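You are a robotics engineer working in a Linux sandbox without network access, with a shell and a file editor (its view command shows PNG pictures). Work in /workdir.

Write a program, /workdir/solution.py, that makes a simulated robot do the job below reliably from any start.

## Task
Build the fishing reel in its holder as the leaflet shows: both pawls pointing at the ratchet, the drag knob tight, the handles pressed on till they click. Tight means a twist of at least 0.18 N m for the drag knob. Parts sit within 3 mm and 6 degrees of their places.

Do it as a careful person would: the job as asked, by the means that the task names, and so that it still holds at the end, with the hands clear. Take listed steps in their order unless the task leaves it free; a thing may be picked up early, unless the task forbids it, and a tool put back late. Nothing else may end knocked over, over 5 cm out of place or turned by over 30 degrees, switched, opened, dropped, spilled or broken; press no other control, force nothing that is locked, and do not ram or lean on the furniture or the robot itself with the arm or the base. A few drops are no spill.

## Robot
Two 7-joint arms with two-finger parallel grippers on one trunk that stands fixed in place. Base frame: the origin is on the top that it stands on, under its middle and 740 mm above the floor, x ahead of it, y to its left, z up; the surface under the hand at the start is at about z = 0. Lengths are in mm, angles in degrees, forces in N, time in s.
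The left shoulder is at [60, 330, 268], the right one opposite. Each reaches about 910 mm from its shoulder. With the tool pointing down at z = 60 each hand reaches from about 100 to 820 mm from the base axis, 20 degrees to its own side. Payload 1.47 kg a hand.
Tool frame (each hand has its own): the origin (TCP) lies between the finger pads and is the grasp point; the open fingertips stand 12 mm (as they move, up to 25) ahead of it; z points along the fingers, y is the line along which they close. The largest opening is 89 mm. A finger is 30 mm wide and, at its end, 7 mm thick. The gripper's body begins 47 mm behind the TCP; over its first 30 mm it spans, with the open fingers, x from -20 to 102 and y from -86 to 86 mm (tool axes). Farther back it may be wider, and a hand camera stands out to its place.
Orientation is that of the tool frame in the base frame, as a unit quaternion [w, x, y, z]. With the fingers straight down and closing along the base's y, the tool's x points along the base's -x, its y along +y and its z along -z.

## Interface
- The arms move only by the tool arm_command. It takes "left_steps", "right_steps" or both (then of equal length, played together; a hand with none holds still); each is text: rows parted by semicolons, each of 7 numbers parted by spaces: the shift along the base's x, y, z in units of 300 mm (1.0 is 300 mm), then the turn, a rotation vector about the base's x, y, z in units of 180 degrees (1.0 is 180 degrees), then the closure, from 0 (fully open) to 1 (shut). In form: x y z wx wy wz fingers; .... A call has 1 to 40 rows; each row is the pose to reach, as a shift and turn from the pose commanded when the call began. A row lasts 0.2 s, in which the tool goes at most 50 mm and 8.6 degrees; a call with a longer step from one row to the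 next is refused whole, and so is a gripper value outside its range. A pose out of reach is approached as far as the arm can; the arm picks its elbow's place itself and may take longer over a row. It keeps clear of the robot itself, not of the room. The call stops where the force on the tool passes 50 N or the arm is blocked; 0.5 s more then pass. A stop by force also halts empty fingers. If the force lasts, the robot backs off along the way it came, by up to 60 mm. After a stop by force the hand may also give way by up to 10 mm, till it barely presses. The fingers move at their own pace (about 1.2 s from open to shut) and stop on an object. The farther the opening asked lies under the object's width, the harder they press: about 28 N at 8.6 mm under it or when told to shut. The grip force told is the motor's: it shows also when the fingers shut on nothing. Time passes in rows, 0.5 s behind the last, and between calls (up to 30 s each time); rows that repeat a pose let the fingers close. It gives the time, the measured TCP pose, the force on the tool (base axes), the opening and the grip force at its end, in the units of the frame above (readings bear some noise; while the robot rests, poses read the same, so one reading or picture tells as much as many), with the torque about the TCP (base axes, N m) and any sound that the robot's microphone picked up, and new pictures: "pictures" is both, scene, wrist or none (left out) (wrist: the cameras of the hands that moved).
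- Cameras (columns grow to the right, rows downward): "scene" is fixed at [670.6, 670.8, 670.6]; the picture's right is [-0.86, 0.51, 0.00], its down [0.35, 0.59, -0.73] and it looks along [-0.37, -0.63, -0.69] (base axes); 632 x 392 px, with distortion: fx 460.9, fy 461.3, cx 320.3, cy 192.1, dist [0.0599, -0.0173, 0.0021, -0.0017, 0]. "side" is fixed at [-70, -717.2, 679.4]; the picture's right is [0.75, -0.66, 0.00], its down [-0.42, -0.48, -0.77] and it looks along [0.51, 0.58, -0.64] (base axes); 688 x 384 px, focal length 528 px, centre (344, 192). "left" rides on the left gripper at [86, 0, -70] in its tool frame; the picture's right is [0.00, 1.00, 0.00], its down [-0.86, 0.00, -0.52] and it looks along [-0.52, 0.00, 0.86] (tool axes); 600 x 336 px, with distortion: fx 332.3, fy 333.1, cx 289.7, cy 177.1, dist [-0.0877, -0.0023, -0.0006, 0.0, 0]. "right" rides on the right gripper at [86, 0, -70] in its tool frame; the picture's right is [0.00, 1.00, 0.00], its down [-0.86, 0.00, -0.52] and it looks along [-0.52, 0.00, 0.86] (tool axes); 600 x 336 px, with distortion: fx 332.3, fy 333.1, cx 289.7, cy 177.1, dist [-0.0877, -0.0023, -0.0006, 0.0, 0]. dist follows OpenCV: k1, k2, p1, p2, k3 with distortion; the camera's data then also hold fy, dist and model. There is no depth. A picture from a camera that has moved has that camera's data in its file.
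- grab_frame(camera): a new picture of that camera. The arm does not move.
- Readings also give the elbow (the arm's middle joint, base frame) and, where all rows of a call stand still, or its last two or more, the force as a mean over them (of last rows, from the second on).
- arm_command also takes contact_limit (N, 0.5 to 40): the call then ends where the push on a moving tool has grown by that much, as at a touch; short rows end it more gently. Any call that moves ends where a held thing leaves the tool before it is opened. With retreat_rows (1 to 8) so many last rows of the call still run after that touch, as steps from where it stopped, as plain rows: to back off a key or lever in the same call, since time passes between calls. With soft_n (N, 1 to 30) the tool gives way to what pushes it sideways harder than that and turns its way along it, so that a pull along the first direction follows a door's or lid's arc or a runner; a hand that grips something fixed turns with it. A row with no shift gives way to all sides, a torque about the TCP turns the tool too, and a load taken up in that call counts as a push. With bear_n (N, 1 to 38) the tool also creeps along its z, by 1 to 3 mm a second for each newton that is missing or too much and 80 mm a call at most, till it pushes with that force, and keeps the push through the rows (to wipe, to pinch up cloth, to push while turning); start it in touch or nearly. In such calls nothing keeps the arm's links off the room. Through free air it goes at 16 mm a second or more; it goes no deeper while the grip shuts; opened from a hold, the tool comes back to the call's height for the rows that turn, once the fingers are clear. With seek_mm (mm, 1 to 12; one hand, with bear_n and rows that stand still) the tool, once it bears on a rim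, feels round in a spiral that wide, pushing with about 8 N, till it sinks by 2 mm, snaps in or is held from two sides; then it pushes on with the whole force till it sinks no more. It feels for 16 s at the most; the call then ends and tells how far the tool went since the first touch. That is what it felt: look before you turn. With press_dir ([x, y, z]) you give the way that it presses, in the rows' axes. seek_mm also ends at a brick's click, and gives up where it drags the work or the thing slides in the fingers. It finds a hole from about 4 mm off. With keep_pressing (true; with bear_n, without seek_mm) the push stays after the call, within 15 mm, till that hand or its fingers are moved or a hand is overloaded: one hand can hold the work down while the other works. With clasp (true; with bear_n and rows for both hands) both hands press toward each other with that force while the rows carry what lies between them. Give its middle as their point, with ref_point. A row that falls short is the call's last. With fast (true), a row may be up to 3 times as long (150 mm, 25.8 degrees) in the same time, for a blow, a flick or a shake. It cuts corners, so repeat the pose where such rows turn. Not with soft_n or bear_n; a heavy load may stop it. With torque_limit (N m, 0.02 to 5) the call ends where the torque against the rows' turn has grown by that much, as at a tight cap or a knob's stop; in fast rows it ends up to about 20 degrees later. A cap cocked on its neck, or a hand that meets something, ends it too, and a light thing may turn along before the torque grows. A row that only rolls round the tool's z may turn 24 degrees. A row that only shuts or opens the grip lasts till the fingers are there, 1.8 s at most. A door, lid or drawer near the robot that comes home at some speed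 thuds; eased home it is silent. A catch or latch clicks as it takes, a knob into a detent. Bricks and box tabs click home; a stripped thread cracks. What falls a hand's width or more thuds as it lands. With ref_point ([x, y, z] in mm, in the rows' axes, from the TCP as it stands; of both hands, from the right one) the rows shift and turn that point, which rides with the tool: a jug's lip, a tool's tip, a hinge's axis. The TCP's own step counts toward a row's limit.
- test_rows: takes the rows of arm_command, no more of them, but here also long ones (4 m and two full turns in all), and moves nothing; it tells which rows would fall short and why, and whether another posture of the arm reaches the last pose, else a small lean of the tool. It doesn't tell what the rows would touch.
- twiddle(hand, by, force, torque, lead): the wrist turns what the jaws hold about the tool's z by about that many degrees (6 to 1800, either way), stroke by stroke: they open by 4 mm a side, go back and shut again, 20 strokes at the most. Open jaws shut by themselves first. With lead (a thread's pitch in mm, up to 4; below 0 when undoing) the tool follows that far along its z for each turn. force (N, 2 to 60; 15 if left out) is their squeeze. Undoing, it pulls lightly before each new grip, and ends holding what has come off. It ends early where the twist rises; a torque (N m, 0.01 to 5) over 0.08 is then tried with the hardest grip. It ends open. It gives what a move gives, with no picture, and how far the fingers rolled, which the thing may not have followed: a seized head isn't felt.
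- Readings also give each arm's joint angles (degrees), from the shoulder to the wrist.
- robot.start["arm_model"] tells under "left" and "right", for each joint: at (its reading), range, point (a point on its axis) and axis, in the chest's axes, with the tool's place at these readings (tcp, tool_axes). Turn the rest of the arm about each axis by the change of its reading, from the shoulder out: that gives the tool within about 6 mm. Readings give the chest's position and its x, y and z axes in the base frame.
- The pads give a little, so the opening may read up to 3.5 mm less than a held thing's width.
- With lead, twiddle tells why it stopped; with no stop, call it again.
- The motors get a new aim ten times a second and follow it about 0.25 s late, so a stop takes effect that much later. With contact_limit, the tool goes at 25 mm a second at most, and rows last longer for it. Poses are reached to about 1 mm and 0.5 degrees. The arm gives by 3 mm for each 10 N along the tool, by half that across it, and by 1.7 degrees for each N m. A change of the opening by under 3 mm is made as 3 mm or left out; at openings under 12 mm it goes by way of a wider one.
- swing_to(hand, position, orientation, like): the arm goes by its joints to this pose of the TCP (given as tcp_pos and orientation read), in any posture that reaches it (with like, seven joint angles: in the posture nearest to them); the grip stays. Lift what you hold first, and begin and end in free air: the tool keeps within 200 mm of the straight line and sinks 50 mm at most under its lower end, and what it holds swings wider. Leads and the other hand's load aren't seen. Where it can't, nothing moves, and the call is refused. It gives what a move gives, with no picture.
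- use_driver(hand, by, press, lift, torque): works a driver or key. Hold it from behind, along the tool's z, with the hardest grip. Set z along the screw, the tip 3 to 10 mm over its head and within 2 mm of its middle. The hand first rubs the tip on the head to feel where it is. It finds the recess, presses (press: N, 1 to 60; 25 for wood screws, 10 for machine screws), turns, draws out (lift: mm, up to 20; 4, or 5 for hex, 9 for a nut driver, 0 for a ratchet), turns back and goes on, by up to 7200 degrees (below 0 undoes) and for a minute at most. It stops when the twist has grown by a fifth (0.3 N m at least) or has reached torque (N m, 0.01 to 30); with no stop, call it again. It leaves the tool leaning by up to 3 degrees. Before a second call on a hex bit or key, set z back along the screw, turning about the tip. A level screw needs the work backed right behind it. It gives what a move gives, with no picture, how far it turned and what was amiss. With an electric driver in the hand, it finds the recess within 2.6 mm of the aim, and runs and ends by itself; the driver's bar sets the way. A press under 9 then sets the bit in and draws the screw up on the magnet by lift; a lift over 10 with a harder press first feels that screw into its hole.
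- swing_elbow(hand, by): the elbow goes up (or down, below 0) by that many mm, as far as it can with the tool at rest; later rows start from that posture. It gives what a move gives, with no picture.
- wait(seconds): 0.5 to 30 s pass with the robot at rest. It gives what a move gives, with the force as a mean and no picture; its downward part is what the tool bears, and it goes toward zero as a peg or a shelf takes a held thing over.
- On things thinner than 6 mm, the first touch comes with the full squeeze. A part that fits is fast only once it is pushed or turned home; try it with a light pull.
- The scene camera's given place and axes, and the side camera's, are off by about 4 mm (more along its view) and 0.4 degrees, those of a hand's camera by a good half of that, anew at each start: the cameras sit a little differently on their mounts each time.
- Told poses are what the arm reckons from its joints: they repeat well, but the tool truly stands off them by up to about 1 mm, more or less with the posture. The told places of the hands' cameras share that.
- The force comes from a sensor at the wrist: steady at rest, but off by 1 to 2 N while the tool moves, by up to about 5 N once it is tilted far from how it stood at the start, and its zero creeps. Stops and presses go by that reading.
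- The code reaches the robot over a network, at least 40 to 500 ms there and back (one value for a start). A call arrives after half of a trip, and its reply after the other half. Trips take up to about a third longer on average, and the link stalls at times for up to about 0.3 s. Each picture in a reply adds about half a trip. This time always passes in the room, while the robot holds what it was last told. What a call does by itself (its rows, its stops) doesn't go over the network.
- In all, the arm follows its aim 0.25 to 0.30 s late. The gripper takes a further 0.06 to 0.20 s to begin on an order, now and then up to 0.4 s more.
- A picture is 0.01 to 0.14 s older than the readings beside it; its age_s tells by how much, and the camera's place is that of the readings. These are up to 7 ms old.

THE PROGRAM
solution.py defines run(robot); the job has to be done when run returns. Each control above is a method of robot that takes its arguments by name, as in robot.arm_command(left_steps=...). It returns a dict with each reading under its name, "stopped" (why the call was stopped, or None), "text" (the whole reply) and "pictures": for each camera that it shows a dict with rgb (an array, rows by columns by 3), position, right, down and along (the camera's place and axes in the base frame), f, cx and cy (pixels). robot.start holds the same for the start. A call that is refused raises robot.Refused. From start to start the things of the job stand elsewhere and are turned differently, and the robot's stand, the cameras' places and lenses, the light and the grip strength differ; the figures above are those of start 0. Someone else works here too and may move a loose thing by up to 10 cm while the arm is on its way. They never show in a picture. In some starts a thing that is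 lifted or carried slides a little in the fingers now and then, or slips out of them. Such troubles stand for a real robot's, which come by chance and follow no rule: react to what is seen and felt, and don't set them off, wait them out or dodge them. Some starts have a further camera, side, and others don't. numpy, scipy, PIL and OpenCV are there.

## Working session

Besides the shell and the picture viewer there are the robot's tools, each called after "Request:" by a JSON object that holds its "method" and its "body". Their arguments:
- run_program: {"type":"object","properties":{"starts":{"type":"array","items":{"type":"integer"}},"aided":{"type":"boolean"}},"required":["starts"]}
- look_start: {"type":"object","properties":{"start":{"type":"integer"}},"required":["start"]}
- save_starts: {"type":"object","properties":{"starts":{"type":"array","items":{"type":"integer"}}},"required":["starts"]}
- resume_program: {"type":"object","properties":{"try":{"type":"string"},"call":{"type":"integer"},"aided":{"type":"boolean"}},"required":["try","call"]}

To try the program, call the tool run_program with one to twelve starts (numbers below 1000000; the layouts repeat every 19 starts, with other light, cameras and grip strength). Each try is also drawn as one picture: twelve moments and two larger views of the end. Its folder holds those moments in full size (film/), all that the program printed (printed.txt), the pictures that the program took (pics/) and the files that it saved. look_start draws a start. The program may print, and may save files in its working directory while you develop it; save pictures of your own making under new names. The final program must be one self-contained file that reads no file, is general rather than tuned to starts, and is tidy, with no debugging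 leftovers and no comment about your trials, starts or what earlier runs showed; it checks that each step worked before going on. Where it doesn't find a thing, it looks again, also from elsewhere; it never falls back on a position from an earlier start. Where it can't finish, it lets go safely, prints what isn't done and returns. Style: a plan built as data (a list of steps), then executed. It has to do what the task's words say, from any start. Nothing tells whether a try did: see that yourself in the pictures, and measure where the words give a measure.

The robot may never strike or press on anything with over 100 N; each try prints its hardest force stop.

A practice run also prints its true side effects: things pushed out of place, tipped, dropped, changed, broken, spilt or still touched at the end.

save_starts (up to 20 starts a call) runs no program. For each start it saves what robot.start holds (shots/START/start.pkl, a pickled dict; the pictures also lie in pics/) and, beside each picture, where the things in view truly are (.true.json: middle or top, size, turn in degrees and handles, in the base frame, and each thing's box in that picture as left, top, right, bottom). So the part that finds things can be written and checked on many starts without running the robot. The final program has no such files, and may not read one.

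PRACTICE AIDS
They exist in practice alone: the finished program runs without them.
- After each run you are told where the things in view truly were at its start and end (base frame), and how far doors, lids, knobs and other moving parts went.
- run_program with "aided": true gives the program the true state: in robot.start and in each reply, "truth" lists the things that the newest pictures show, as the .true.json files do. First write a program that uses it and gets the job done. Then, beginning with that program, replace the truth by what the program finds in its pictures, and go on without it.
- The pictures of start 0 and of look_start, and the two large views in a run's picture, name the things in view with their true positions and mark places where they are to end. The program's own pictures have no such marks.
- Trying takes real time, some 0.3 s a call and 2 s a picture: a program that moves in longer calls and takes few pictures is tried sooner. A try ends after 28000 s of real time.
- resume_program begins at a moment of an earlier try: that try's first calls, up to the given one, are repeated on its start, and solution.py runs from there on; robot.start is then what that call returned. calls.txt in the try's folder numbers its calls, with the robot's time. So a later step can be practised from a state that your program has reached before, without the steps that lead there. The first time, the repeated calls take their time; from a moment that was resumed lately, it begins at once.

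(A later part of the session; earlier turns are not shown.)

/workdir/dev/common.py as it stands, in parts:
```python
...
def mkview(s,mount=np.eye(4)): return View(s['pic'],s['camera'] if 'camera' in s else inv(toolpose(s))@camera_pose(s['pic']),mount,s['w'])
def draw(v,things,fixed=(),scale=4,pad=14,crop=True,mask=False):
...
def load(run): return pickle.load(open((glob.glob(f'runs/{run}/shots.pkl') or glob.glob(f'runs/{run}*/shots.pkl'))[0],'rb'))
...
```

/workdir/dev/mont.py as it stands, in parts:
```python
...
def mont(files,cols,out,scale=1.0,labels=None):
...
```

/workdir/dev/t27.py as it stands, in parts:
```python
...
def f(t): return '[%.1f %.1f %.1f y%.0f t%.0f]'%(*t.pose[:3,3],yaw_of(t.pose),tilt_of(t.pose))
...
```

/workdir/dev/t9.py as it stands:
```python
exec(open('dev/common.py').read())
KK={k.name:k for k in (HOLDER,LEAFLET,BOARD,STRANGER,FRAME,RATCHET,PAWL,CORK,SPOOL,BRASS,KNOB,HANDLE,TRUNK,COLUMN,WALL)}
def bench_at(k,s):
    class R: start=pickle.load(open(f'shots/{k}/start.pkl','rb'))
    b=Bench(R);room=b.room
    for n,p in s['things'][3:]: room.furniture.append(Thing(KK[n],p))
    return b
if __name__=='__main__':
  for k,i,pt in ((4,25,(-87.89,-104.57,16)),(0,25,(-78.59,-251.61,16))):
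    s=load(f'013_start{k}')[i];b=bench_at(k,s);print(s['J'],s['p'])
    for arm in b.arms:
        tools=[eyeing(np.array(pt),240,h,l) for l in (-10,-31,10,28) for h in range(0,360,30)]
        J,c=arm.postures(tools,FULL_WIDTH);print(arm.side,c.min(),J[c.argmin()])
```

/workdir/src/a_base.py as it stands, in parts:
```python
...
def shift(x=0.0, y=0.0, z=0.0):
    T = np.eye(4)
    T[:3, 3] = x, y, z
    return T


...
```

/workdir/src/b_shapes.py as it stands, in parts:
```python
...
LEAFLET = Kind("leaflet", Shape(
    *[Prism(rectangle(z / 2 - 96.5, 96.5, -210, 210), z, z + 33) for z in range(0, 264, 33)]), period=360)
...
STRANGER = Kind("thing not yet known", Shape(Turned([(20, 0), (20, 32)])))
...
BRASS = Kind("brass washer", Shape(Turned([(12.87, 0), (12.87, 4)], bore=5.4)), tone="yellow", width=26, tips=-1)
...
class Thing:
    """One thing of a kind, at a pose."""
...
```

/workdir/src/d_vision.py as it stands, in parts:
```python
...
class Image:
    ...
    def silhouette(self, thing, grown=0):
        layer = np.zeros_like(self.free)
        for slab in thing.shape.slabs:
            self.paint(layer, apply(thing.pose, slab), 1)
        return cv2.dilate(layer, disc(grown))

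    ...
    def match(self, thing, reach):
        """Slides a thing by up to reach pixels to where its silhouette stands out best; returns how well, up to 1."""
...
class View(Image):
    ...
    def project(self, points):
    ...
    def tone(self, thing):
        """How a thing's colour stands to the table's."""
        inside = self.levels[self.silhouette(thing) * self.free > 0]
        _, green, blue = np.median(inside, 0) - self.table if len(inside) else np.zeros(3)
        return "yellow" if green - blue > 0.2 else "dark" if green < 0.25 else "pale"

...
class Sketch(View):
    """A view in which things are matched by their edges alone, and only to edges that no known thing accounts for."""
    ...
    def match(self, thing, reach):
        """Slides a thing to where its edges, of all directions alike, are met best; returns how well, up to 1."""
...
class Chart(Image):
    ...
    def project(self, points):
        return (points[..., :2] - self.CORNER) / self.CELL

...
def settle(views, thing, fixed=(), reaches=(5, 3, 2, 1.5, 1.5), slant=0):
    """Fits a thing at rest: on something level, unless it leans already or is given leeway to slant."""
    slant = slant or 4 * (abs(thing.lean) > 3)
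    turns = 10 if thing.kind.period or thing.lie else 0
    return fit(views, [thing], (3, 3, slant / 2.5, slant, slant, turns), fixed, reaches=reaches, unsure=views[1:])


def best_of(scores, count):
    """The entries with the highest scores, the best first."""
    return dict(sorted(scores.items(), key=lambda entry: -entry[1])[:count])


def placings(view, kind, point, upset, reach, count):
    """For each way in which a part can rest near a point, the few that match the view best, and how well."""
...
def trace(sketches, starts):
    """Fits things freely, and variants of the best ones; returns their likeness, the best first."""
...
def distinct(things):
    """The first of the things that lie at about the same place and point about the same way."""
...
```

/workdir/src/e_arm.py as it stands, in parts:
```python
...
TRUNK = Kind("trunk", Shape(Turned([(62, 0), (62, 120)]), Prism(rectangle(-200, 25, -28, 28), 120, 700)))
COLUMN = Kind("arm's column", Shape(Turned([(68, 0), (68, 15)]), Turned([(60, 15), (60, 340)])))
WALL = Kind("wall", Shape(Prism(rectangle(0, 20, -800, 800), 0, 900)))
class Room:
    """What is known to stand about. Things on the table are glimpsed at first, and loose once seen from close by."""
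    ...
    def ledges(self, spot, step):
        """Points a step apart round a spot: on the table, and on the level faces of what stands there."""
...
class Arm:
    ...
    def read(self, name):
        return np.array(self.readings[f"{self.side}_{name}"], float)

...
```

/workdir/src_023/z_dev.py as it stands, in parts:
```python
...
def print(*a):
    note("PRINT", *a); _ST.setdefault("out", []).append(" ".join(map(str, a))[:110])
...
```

```bash
cd /workdir && cat dev/ev.sh dev/show.py dev/t31.py dev/common.py dev/sub.py; ls runs | tail -20; tail -30 runs/024_start56/log.txt | cut -c1-220
```

```text
#!/bin/bash
# short event list of runs
for r in "$@"; do echo "== $r"; grep -E "DROP|PRINT|tracked|Traceback" runs/$r/log.txt | sed -E 's/^ *([0-9]+)\.[0-9] (#[0-9]+) c[0-9]+ /\2 /; s/PRINT (put the|press|check)[a-z ]*: the /! /; s/\.[0-9]{2}([] ])/\1/g; s/\.[0-9]([] ])/\1/g; s/ +/ /g; s/(DROP [a-z ]*\[[^]]*\]).*/\1/; s/ washer//g; s/drag //g; s/ out of the fingers//' | grep -v "slipped" | cut -c1-70 | awk '{k=$0; sub(/^#[0-9]+ /,"",k); if(k!=p) printf "%s; ", $0; p=k} END{print ""}'; done
exec(open('dev/t9.py').read().split("if __name__")[0])
# show.py RUN:shot:x,y,z ... crops round a point
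ims=[]
for a in sys.argv[1:]:
    run,i,p=a.split(':');s=load(run)[int(i)];v=mkview(s,s['mount']);u=v.project(np.array(p.split(','),float)).astype(int);R=75
    im=np.pad(s['pic']['rgb'][...,::-1],((R,R),(R,R),(0,0)));u=np.clip(u,0,(599,335));im=cv2.resize(im[u[1]:u[1]+2*R,u[0]:u[0]+2*R],(300,300),interpolation=cv2.INTER_CUBIC)
    cv2.putText(im,f'{run[9:]} #{i}',(30,20),0,.6,(0,255,255),2);ims.append(im)
mont(ims,4,'/tmp/m.png',1)
exec(open('dev/t27.py').read().rsplit("if __name__",1)[0])
# smoke test of hunt with recorded views
S=load('023_start43');s=S[26]
class R: start=pickle.load(open('shots/5/start.pkl','rb'))
b=Bench(R);room=b.room
for n,p in s['things'][3:]:
    t=Thing(KK[n],p);(room.reel if t.kind is HOLDER else room.furniture if t.kind in(LEAFLET,WALL) else room.glimpsed).append(t)
for a in b.arms:
    a.rise=lambda:0;a.grip=lambda w:0;a.go=lambda t,j:print('go',apply(t,CAMERA));a.look=lambda:mkview(s,s['mount'])
exec("def ranking"+open("src/z_dev.py").read().split("def ranking")[1].split("def print")[0])
def note(*a):
    if a[0]=="trace": print(a[1],[(f(t),round(float(s),2)) for t,s in a[2]])
print([(t.kind.name,t.middle.round()) for t in room.glimpsed]);b.surveys=1;print(b.hunt(FRAME,[np.array([297,152,130.])]),f(room.loose[0]),len(room.ledges(np.array([297,152,0.]),58)))
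import pickle,time,json,glob,sys
sys.path.insert(0,'dev')
from mont import mont
exec(''.join(open(f).read() for f in sorted(glob.glob('src/[a-y]_*.py'))))
np.set_printoptions(suppress=True,precision=2,linewidth=170)
def toolpose(s):
    q=s['q'];T=shift(*s['p']);T[:3,:3]=Rotation.from_quat([*q[1:],q[0]]).as_matrix();return T
def mkview(s,mount=np.eye(4)): return View(s['pic'],s['camera'] if 'camera' in s else inv(toolpose(s))@camera_pose(s['pic']),mount,s['w'])
def draw(v,things,fixed=(),scale=4,pad=14,crop=True,mask=False):
    im=cv2.resize(v.image[...,::-1].astype(np.uint8),None,fx=scale,fy=scale,interpolation=cv2.INTER_CUBIC);U=[np.zeros((0,2))]
    for t in things:
        P,_=v.edges(t,[*things,*fixed]);uv=v.project(apply(t.pose,P));U.append(uv)
        for u in uv: cv2.circle(im,tuple(np.round((u+.5)*scale-.5).astype(int)),1 if scale>2 else 0,(0,255,0),-1)
    if mask:
        cs,_=cv2.findContours(cv2.resize(v.free,None,fx=scale,fy=scale),cv2.RETR_LIST,cv2.CHAIN_APPROX_SIMPLE);cv2.drawContours(im,cs,-1,(255,255,0),1)
    U=np.vstack(U)
    if not crop or not len(U): return im
    lo=np.maximum((U.min(0)-pad)*scale,0).astype(int);hi=((U.max(0)+pad)*scale).astype(int)
    return im[lo[1]:hi[1],lo[0]:hi[0]]
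def load(run): return pickle.load(open((glob.glob(f'runs/{run}/shots.pkl') or glob.glob(f'runs/{run}*/shots.pkl'))[0],'rb'))
def vismask(v,t,others):
    P,_=t.shape.edges(apply(inv(t.pose),v.eye));Q,_=v.edges(t,[t,*others])
    s=set(map(tuple,Q));return np.array([tuple(p) in s for p in P])
def refine(sets,build,par,sig,reaches=(6,4,3,2,2,1.5,1.5),verbose=True,viewsig=0):
    """sets: list of (views, mount or None); build(q,i)->things"""
    par=dict(par);sig=dict(sig)
    for i,(V,m) in enumerate(sets):
        if m is None:
            for k in range(6): par.setdefault(f'm{i}_{k}',0);sig[f'm{i}_{k}']=2.5 if k<3 else .25
        if viewsig:
            for j in range(len(V)):
                for c in range(3): par[f'v{i}_{j}_{c}']=0;sig[f'v{i}_{j}_{c}']=viewsig
    keys=list(sig);x0=np.array([par[k] for k in keys],float);x=x0.copy();S=np.array([sig[k] for k in keys],float)
    def setup(x,only=None):
        q=dict(par);q.update(zip(keys,x));out=[]
        for i,(V,m) in enumerate(sets):
            th=build(q,i);M=nudge([q[f'm{i}_{k}'] for k in range(6)]) if m is None else m
            for j,v in enumerate(V):
                v.pose=shift(*[q.get(f'v{i}_{j}_{c}',0) for c in range(3)])@v.told@M;out+=[(v,t,[o for o in th if o is not t]) for t in th]
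        return q,out
    for reach in reaches:
        q,L=setup(x);obs=[]
        for v,t,o in L:
            k=vismask(v,t,o);P,Tn=t.shape.edges(apply(inv(t.pose),v.eye))
            obs.append((k,*v.snap(apply(t.pose,P[k]),Tn[k]@t.pose[:3,:3].T,reach)) if k.any() else None)
        def res(x):
            q,L=setup(x);return np.concatenate([((v.project(apply(t.pose,t.shape.edges(apply(inv(t.pose),v.eye))[0][o[0]]))-o[1])*o[2]).sum(1) for (v,t,_),o in zip(L,obs) if o])
        r=res(x);g=np.concatenate([o[3] for o in obs if o]);J=[]
        for i in range(len(x)):
            try: J.append((res(x+1e-5*np.eye(len(x))[i])-r)/1e-5)
            except IndexError: J.append(-(res(x-1e-5*np.eye(len(x))[i])-r)/1e-5)
        J=np.array(J).T;dx=np.zeros(len(x))
        for it in range(8):
            e=r+J@dx;w=g/(1+(e/(0.25*reach))**2)
            H=J.T@(J*w[:,None])+np.diag(1/S**2);dx=np.linalg.solve(H,-J.T@(w*r)-(x-x0)/S**2)
        x=x+dx
    q,L=setup(x);sd=np.sqrt(np.diag(inv(H)))
    if verbose:
        print('n',len(r),'met',np.mean(g*np.exp(-.5*(e/.7)**2)).round(2),'med',np.median(np.abs(e[g>.5])).round(3))
        print('  '+', '.join('%s %.2f(%.2f)'%(k,a,b) for k,a,b in zip(keys,x,sd) if k[0]!='v' or verbose>1))
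    return q,L
def note(*a,**k): pass
def sub(f,a,b,n=1):
    s=open('/workdir/src/'+f).read();assert s.count(a)>=1,(f,a);open('/workdir/src/'+f,'w').write(s.replace(a,b,n))
def between(f,a,b,new):
    s=open('/workdir/src/'+f).read();i=s.index(a);j=s.index(b,i) if b else len(s);open('/workdir/src/'+f,'w').write(s[:i]+new+s[j:])
022_start32
022_start33
022_start36
022_start37
023_start40
023_start42
023_start43
023_start45
023_start48
023_start49
023_start52
023_start55
024_start56
024_start57
024_start58
024_start59
024_start60
024_start61
024_start62
024_start63
3801.6 #386 c1657 no way right [ 102.1  -29.4   42.2  155.2 -167.6  -51.6  101.7] [ 16.43 -28.67   1.74 158.39  -6.91  57.91 -38.06] 15
3805.4 #386 c1658 no way right [ 102.1  -29.4   42.2  155.2 -167.6  -51.6  101.7] [ -4.2  -31.94  -2.19 160.9    8.24  57.21  49.13] 15
3809.3 #386 c1659 no way right [ 102.1  -29.4   42.2  155.2 -167.6  -51.6  101.7] [ 19.88 -36.68   2.66 164.28  -9.22  56.48 -62.69] 15
3817.3 #386 c1661 went right [  47.  -41.   16.  144. -164.  -53.   13.] [-3. -1.  1.  0.  2. -0. -3.]
3819.9 #386 c1662 went right [  -7.  -52.   -9.  133. -160.  -54.  -77.] [-1. -0. -0.  0.  1. -0. -1.]
3821.7 #386 c1663 went right [ -29.   -6.   14.  141. -165.  -48. -116.] [ 2.  0. -2.  0. -0. -0.  0.]
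3822.8 #387 c1665 trace 1 [[drag knob[358.45 -104.46 16.36 y-3.4 t106.9] 0.29] [drag knob[352.42 -109.85 17.69 y-1.6 t72.7] 0.26] [drag knob[187.52 -243.00 4.40 y-3.3 t1.5] 0.05] [drag knob[349.06 -106.34 21.00 y-26.3 t9
3840.9 #387 c1667 went right [  5.  -5.   6. 138. -82.   5. -55.] [-7. -0.  7.  0.  0. -0.  0.]
3844.2 #387 c1668 went right [ 37.  -3.   0. 135.   1.  58.   6.] [-12.  -0.  12.   0.   1.   0.  -1.]
3845.4 #388 c1670 trace 2 [[drag knob[358.55 -102.64 16.05 y-23.9 t106.6] 0.10] [drag knob[355.50 -92.22 8.61 y3.9 t72.5] 0.09]]
3869.3 #388 c1672 went right [-69. -44.   0. 137.   0.  87. -69.] [ 2.  0. -1. -0. -1.  0.  1.]
3874.0 #388 c1673 went left [-26.  42.   4.  74.   6.  59. 124.] [-0.  0.  0. -0. -0.  0.  0.]
3875.1 #389 c1675 trace 1 [[drag knob[721.72 545.80 19.85 y-145.4 t89.2] 0.11] [drag knob[666.73 609.43 3.79 y16.3 t6.4] 0.09] [drag knob[716.13 548.50 3.39 y16.1 t10.0] 0.08] [drag knob[665.04 609.25 5.36 y4.7 t2.6] 0.0
3893.3 #389 c1677 went left [  3. -38.   3. 145. -10.  43.  22.] [ 0.  0.  0.  0. -0. -0.  0.]
3897.2 #390 c1680 went left [ -7. -32.   7. 134. -27.  85. 104.] [-1.  0.  1. -0.  1. -0. -0.]
3901.5 #391 c1683 went left [ -1. -52.   0. 143.  -1.  79.  10.] [-0.  0.  0. -0. -0. -0.  0.]
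3905.1 #392 c1686 went left [ 68. -63.   5. 153. -24.  75.  65.] [-3. -0.  2.  0.  2. -1. -2.]
3909.7 #393 c1689 went left [ 41. -35.  -5. 141.  22.  52. -53.] [-0.  0.  0. -0.  0.  0. -0.]
3915.0 #394 c1693 went left [-69. -44.  -0. 137.  -0.  87. -69.] [ 2. -0. -2.  0. -1.  0.  1.]
3915.0 #394 c1693 PRINT put the drag knob on the frame: a pose is out of the arm's reach
3915.0 #394 c1693 STEP put the drag knob on the frame 7
3918.7 #394 c1695 went left [  3. -38.   3. 145. -10.  43.  22.] [-0. -0.  0.  0.  0. -0. -0.]
3922.6 #395 c1698 went left [ -7. -33.   7. 134. -27.  85. 103.] [-1. -0.  1.  0.  1. -0. -1.]
3926.8 #396 c1701 went left [ -1. -52.   0. 143.  -1.  79.  10.] [ 0. -0. -0.  0.  0. -0. -0.]
3930.5 #397 c1704 went left [ 68. -63.   5. 153. -24.  75.  64.] [-3. -0.  2.  0.  2. -1. -2.]
3935.1 #398 c1707 went left [ 41. -34.  -5. 141.  22.  52. -53.] [ 0. -0.  0.  0.  0. -0. -0.]
3940.5 #399 c1711 went left [-69. -44.  -0. 137.  -0.  87. -69.] [ 2. -0. -1.  0. -1.  0.  1.]
3940.5 #399 c1711 PRINT put the drag knob on the frame: a pose is out of the arm's reach
3940.5 #399 c1711 STEP take the hands clear 0
3940.5 #399 c1711 PRINT Not done: put the drag knob on the frame; tighten the drag knob; put the handle on the spool; press the handle home; put the handle on the spool; press the handle home; take the hands clear
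```

```bash
cd /workdir && grep -n -E "gripped|pick look|tracked|PRINT|DROP|reply" runs/024_start60/log.txt | sed -n '/DROP brass/,$p' | cut -c1-170 | head -50; echo; grep -h -B2 "gripped" runs/024_start*/log.txt | grep -A1 -E "pick look brass.* -?[0-9]\.[0-9]+ y" | grep gripped | cut -c1-100
```

```text
286:1071.6 #111 c501 DROP brass washer [455.79  52.14 113.27] [-16.25 -25.66  -0.01]
287:1073.0 #111 c502 reply left None {'heard': 'thud'} [440.80 26.30 135.50]
288:1074.7 #111 c504 reply left None {'arm_model': {'left': {'at': [71.54, -46.19, -54.04, 127.83, -36.03, 84.84, -148.34], 'range': [[-175.0, 175.0], [-116.0, 118.0], [-
289:1074.7 #111 c504 PRINT put the brass washer on the frame: the brass washer slipped out of the fingers
299:1102.2 #114 c516 tracked brass washer[454.52 49.79 0.00 y-0.0 t0.0] 0.83
301:1118.2 #115 c520 pick look brass washer[454.45 49.23 0.00 y-0.0 t0.0] 0.89
302:1123.7 #116 c523 pick look brass washer[454.20 49.02 0.00 y-0.0 t0.0] 0.92
303:1129.6 #116 c526 gripped 7.2 0.75 [ 7.6 -4.1  0. ]
304:1131.4 #116 c527 PRINT put the brass washer on the frame: the brass washer is not in the fingers as it should be
339:1244.1 #133 c592 tracked brass washer[452.78 49.67 0.00 y0.0 t0.0] 0.86
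344:1267.7 #134 c599 pick look brass washer[452.37 50.57 0.00 y0.0 t0.0] 0.86
345:1273.9 #135 c602 pick look brass washer[452.22 50.05 0.00 y0.0 t0.0] 0.91
346:1280.0 #135 c605 gripped 7.2 0.35 [11.5 -6.1 -0.1]
347:1282.0 #135 c606 PRINT put the brass washer on the frame: the brass washer is not in the fingers as it should be
388:1400.2 #153 c678 tracked brass washer[453.35 50.44 0.00 y-0.1 t0.0] 0.79
393:1422.8 #154 c685 pick look brass washer[452.96 50.44 0.00 y-0.1 t0.0] 0.86
394:1428.3 #155 c688 pick look brass washer[452.79 49.74 0.00 y-0.1 t0.0] 0.91
395:1434.2 #155 c691 gripped 25.2 0.87 [0.5 0.1 0.9]
396:1435.6 #155 c692 reply left stopped in row 3 (left hand): the held thing left the tool; the commanded pose is now the measured one {} [453.00 50.00 64.80]
397:1435.6 #155 c692 PRINT put the brass washer on the frame: the brass washer slipped out of the fingers
407:1462.5 #158 c705 tracked brass washer[454.34 49.99 0.00 y0.0 t0.0] 0.82
409:1481.0 #159 c709 pick look brass washer[453.41 50.30 0.00 y0.0 t0.0] 0.86
410:1486.4 #160 c712 pick look brass washer[453.27 49.81 0.00 y0.0 t0.0] 0.92
411:1492.2 #160 c715 gripped 3.5 0.38 [ 7.7 -3.7  5.3]
412:1494.2 #160 c716 PRINT put the brass washer on the frame: the brass washer is not in the fingers as it should be
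451:1613.9 #179 c789 tracked brass washer[468.05 42.53 0.00 y0.1 t0.0] 0.86
456:1635.1 #180 c796 pick look brass washer[467.53 43.14 0.00 y0.1 t0.0] 0.91
457:1640.5 #181 c799 pick look brass washer[467.45 42.99 0.00 y0.1 t0.0] 0.92
458:1646.2 #181 c802 reply left stopped in row 1 (left hand): the force on the tool passed its limit at 50 N (the readings are from after the stop); the commanded pose is
459:1646.2 #181 c802 gripped 0.0 0.32 [0.6 0.9 0.4]
460:1648.0 #181 c803 reply left None {'stops so far': '1, the hardest at 50 N'} [468.50 42.50 27.80]
461:1648.0 #181 c803 PRINT put the brass washer on the frame: the brass washer is not in the fingers as it should be
463:1650.4 #181 c804 reply left None {'stops so far': '1, the hardest at 50 N'} [468.80 42.40 135.10]
464:1652.3 #181 c805 reply left None {'stops so far': '1, the hardest at 50 N'} [468.70 42.40 135.10]
465:1655.2 #181 c806 reply left None {'stops so far': '1, the hardest at 50 N'} [471.20 -211.40 166.10]
467:1656.5 #181 c807 reply left None {'stops so far': '1, the hardest at 50 N'} [470.80 -211.90 165.80]
469:1658.7 #182 c809 reply right None {'stops so far': '1, the hardest at 50 N'} [150.30 -570.10 330.10]
470:1660.9 #182 c810 reply left None {'stops so far': '1, the hardest at 50 N'} [538.30 399.20 318.40]
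472:1663.2 #182 c811 reply left None {'stops so far': '1, the hardest at 50 N'} [149.70 569.00 330.00]
474:1665.9 #182 c812 reply right None {'stops so far': '1, the hardest at 50 N'} [475.40 -571.10 396.30]
476:1667.7 #182 c813 reply right None {'stops so far': '1, the hardest at 50 N'} [459.20 -294.00 250.50]
478:1669.6 #182 c814 reply right None {'stops so far': '1, the hardest at 50 N'} [213.10 -275.10 166.60]
480:1670.9 #182 c815 reply right None {'stops so far': '1, the hardest at 50 N'} [213.50 -275.10 166.60]
482:1672.8 #183 c817 reply right None {'stops so far': '1, the hardest at 50 N'} [213.50 -275.10 166.60]
483:1675.6 #183 c818 reply right None {'stops so far': '1, the hardest at 50 N'} [487.30 -259.10 260.20]
485:1678.3 #183 c819 reply right None {'stops so far': '1, the hardest at 50 N'} [358.90 -391.70 166.40]
487:1679.6 #183 c820 reply right None {'stops so far': '1, the hardest at 50 N'} [359.30 -391.80 166.60]
489:1681.4 #184 c822 reply left None {'stops so far': '1, the hardest at 50 N'} [150.60 569.20 330.30]
490:1683.6 #184 c823 reply right None {'stops so far': '1, the hardest at 50 N'} [150.20 -569.90 330.70]
492:1686.3 #184 c824 reply left None {'stops so far': '1, the hardest at 50 N'} [660.90 446.60 151.20]

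1646.7 #174 c806 gripped 24.0 0.36 [ 0.6  1.5 -1.2]
1129.6 #116 c526 gripped 7.2 0.75 [ 7.6 -4.1  0. ]
1280.0 #135 c605 gripped 7.2 0.35 [11.5 -6.1 -0.1]
1434.2 #155 c691 gripped 25.2 0.87 [0.5 0.1 0.9]
1492.2 #160 c715 gripped 3.5 0.38 [ 7.7 -3.7  5.3]
```

```bash
cd /workdir && cat dev/t27.py | head -30; grep -n -E "trace|tracked|PRINT|DROP|check" runs/024_start62/log.txt | sed -n '/DROP brass/,$p' | cut -c1-200 | head -14
```

```text
exec(open('dev/t9.py').read().split("if __name__")[0])
def ranking(*a): pass
CASES=[('023_start40',26,FRAME,(363,82)),('023_start43',26,FRAME,(297,152)),('023_start45',26,FRAME,(308,-32)),('023_start49',83,FRAME,(375,-150)),('023_start55',27,FRAME,(374,-48)),('023_start52',37,RATCHET,(353,58)),('022_start33',61,CORK,(334,11)),('023_start42',77,PAWL,(381,-160)),('020_start6',38,RATCHET,(376,50))]
def f(t): return '[%.1f %.1f %.1f y%.0f t%.0f]'%(*t.pose[:3,3],yaw_of(t.pose),tilt_of(t.pose))
def seeds(spot,known,kind):
    step=50+kind.shape.radius/2
    out=[]
    for x in np.arange(-2,3)*step:
        for y in np.arange(-2,3)*step:
            if np.hypot(x,y)>130: continue
            p=np.r_[spot[:2]+(x,y),0];L={0}
            for t in known:
                if t.kind.floor and t.gap(np.r_[p[:2],t.pose[2,3]+t.kind.floor])<step*.7: L.add(round((t.pose[2,3]+t.kind.floor)/20)*20)
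            out+=[np.r_[p[:2],z+4] for z in L]
    return out
def first(v,kind,pts,known):
    sk=Sketch(v,known);cov={}
    for p in pts: cov.update(placings(sk,kind,p,True,int(40+kind.shape.radius/3),3))
    return sk,trace([sk],best_of(cov,24))
def second(sk,r,v2):
    return trace([sk,Sketch(v2,sk.known)],[o for t in distinct(r)[:4] for o in [t,*variants(t,sk.eye)[:4]]])
if __name__=='__main__':
    for run,i,kind,spot in [CASES[int(a)] for a in sys.argv[1:]] or CASES:
        S=load(run);v=mkview(S[i],S[i]['mount']);reel=[Thing(KK[n],p) for n,p in S[i]['reel']];t0=time.time()
        sk,r=first(v,kind,seeds(np.array(spot),reel,kind),reel)
        print(run,[(f(t),round(float(r[t]),2)) for t in distinct(r)[:3]],round(time.time()-t0))
286: 836.5 #103 c484 DROP brass washer [391.01  69.03 112.18] [-10.82 -15.06   0.  ]
288: 839.1 #103 c487 PRINT put the brass washer on the frame: the brass washer slipped out of the fingers
293: 844.3 #104 c491 check brass washer[377.48 48.93 72.08 y-89.5 t0.0] 0.31 [ 0.28  0.73 -0.68] 0.00 [0.31]
295: 849.6 #105 c495 trace 1 [[brass washer[296.91 68.12 21.95 y-2.2 t34.5] 0.16] [brass washer[295.28 67.47 23.38 y0.0 t2.0] 0.11] [brass washer[313.61 61.78 63.70 y-0.0 t7.8] 0.04] [brass washer[349
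350:1005.4 #135 c604 trace 1 [[brass washer[285.24 72.99 13.62 y5.3 t39.0] 0.17] [brass washer[403.14 67.00 65.48 y0.0 t3.1] 0.05] [brass washer[432.45 147.06 24.33 y0.0 t2.5] 0.03] [brass washer[351.
352:1017.6 #136 c608 trace 1 [[brass washer[466.37 263.84 3.94 y0.0 t1.7] 0.14] [brass washer[447.65 126.05 3.75 y0.0 t1.4] 0.09] [brass washer[447.55 126.02 5.25 y-0.2 t6.0] 0.09] [brass washer[441.8
354:1028.9 #137 c612 trace 1 [[brass washer[348.67 -219.29 3.87 y0.0 t1.4] 0.05] [brass washer[448.40 -245.76 3.90 y0.0 t3.1] 0.04] [brass washer[349.44 -60.92 3.63 y-0.0 t3.4] 0.02] [brass washer[372
358:1044.8 #138 c618 trace 1 [[brass washer[455.34 -256.03 4.13 y0.0 t0.8] 0.03] [brass washer[360.24 -334.46 4.30 y0.0 t1.0] 0.02] [brass washer[371.76 -352.19 3.37 y0.0 t4.6] 0.02] [brass washer[302
360:1056.1 #139 c622 trace 1 [[brass washer[354.45 -222.06 3.26 y-0.0 t1.7] 0.05] [brass washer[365.26 -332.48 4.69 y-1.1 t16.6] 0.04] [brass washer[366.94 -331.96 4.53 y0.0 t2.1] 0.03] [brass washer[
363:1071.1 #140 c627 trace 1 [[brass washer[819.25 521.56 3.82 y-19.8 t41.9] 0.23] [brass washer[833.66 502.42 4.57 y0.0 t3.7] 0.07] [brass washer[831.36 516.17 4.30 y-0.0 t1.9] 0.04] [brass washer[80
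389:1147.8 #154 c677 PRINT put the brass washer on the frame: no brass washer is to be seen
420:1229.0 #170 c736 trace 1 [[brass washer[296.15 66.81 11.88 y-5.4 t43.6] 0.18] [brass washer[308.50 36.11 24.60 y-0.0 t0.7] 0.03] [brass washer[352.46 -42.56 24.85 y-0.0 t0.7] 0.02] [brass washer[4
422:1240.2 #171 c740 trace 1 [[brass washer[446.44 186.58 12.52 y0.8 t11.8] 0.14] [brass washer[445.81 186.95 12.92 y-0.0 t0.6] 0.10] [brass washer[465.82 266.47 3.77 y0.0 t0.2] 0.09] [brass washer[37
424:1250.6 #172 c744 trace 1 [[brass washer[348.13 -218.91 3.94 y-15.0 t1.3] 0.05] [brass washer[348.66 -213.44 3.12 y2.7 t13.5] 0.04] [brass washer[348.33 -201.76 3.50 y0.0 t0.6] 0.01] [brass washer[
```

```bash
cd /workdir && cat > dev/t32.py <<'E'
exec(open('dev/t27.py').read().rsplit("if __name__",1)[0])
S=load('024_start62');ims=[]
for i in (104,105,135):
    v=mkview(S[i],S[i]['mount']);reel=[Thing(KK[n],p) for n,p in S[i]['reel']];sk=Sketch(v,reel)
    t=Thing(BRASS,shift(411,70,63));sk.match(t,8)
    sh=settle([sk],t,reel,reaches=(7,5,4,3,2,1.5,1.5),slant=7);print(i,f(t),sh,sk.match(Thing(BRASS,t.pose),0),v.tone(t),v.free[v.silhouette(t)>0].mean(),[(x.kind.name,f(x)) for x in reel[-1:]],[(n,p[:3,3].round()) for n,p in S[i]['things'][5:] if n not in [r[0] for r in S[i]['reel']]])
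    ims.append(cv2.resize(draw(v,[t],reel,pad=40),(400,400)))
    ims.append(cv2.resize(draw(v,[reel[-1]],reel,pad=4),(400,400)))
mont(ims,3,'/tmp/m.png',1)
E
python3 dev/t32.py
```

```text
104 [410.9 68.8 63.6 y0 t1] 0.877646916643978 0.7918801307678223 yellow 1.0 [('spool', '[377.1 48.5 37.6 y90 t0]')] [('thing not yet known', array([732., 555.,   0.])), ('handle', array([ 352., -228.,    8.])), ('handle', array([ 371., -329.,    8.])), ('drag knob', array([ 452., -247.,    0.])), ('peg board', array([448., 218.,   0.])), ('brass washer', array([377.,  49.,  73.]))]
105 [410.7 69.1 62.6 y-0 t4] 0.9050972235140716 0.9023540616035461 yellow 1.0 [('spool', '[376.9 48.9 37.8 y90 t0]')] [('thing not yet known', array([732., 555.,   0.])), ('handle', array([ 352., -228.,    8.])), ('handle', array([ 371., -329.,    8.])), ('drag knob', array([ 452., -247.,    0.])), ('peg board', array([448., 218.,   0.]))]
135 [410.9 69.1 63.7 y0 t1] 0.8292774395399793 0.7781239748001099 yellow 1.0 [('spool', '[376.9 48.9 37.8 y90 t0]')] [('peg board', array([448., 218.,   0.])), ('handle', array([ 352., -228.,    8.])), ('handle', array([ 371., -329.,    8.])), ('drag knob', array([ 452., -247.,    0.])), ('thing not yet known', array([724., 554.,   0.]))]
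```

View /tmp/m.png

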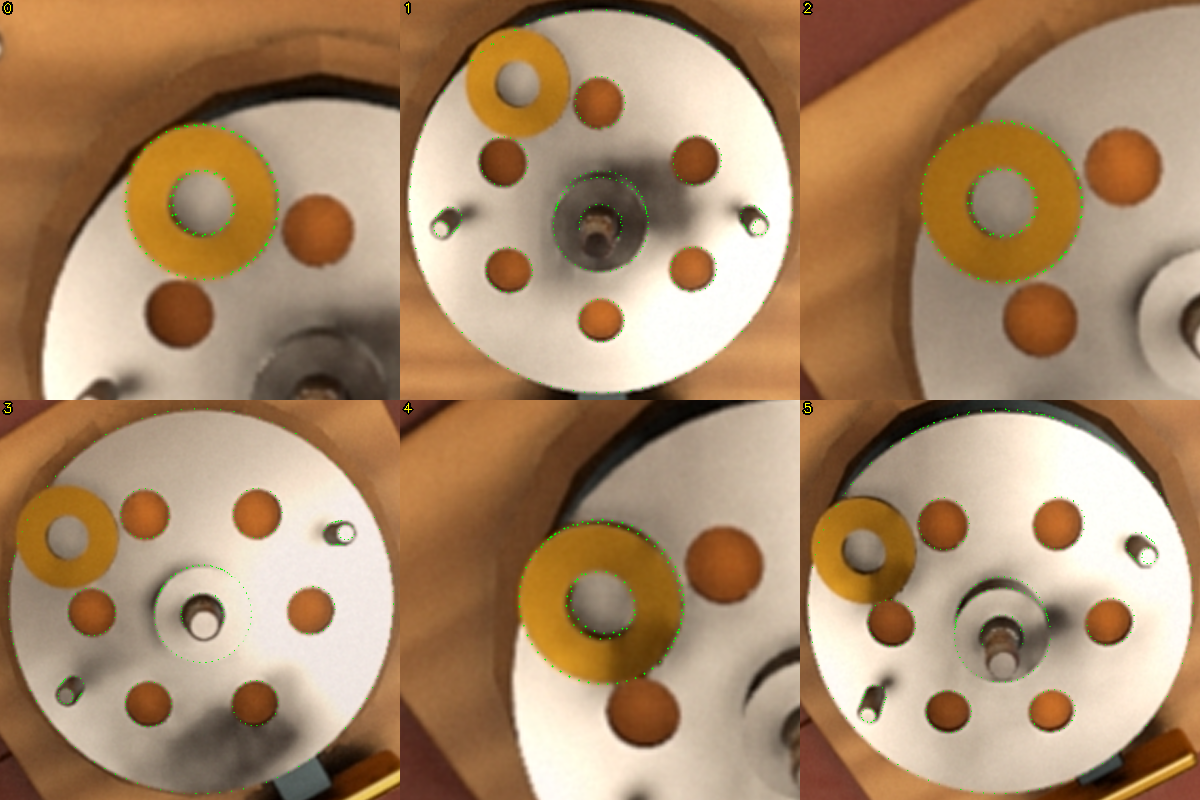

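```bash
cd /workdir && cat > dev/t33.py <<'E'
exec(open('dev/t27.py').read().rsplit("if __name__",1)[0])
S=load('024_start62');s=S[105]
v=mkview(s,s['mount']);reel=[Thing(KK[n],p) for n,p in s['reel']];room=Room();room.reel=reel
print([(n,p[:3,3].round()) for n,p in s['things'][:5]],v.eye)
pts=room.ledges(np.array([391,69,0.]),56.4);print([tuple(p.round().astype(int).tolist()) for p in pts if p[2]>50])
sk=Sketch(v,reel);cov={}
for p in pts: cov.update(placings(sk,BRASS,p,True,int(40+13/3),3))
print([(f(t),round(c,2)) for t,c in best_of(cov,6).items()])
r=trace([sk],best_of(cov,24));print([(f(t),round(float(r[t]),2)) for t in distinct(r)[:3]])
for n,p in s['things'][:10]:
    t=Thing(KK.get(n) or {k.name:k for k in (TRUNK,COLUMN,WALL,STRANGER,LEAFLET)}[n],p)
    print(n,v.silhouette(t,2)[tuple(v.project(np.array([411,69,66.])).astype(int)[::-1])])
E
python3 dev/t33.py
```

```text
[('trunk', array([0., 0., 0.])), ("arm's column", array([ 60., 330.,   0.])), ("arm's column", array([  60., -330.,    0.])), ('leaflet', array([640., 128.,   0.])), ('wall', array([780.,   0.,   0.]))] [392.64  45.62 229.51]
[(335, 13, 64), (335, 69, 64), (335, 125, 64), (391, 13, 64), (391, 69, 64), (391, 125, 64), (447, 13, 64), (447, 69, 64)]
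[('[410.3 68.6 64.0 y0 t0]', 0.85), ('[452.0 186.8 4.0 y0 t0]', 0.46), ('[414.4 71.1 24.0 y0 t0]', 0.38), ('[419.6 72.6 4.0 y0 t0]', 0.37), ('[416.8 72.4 4.0 y0 t0]', 0.36), ('[294.9 68.5 24.0 y0 t0]', 0.32)]
[('[410.7 69.1 62.7 y-0 t4]', 0.8), ('[297.1 68.3 22.0 y-3 t35]', 0.16), ('[452.5 186.9 3.7 y-0 t4]', 0.15)]
trunk 0
arm's column 0
arm's column 0
leaflet 0
wall 0
thing not yet known 0
handle 0
handle 0
drag knob 0
peg board 0
```

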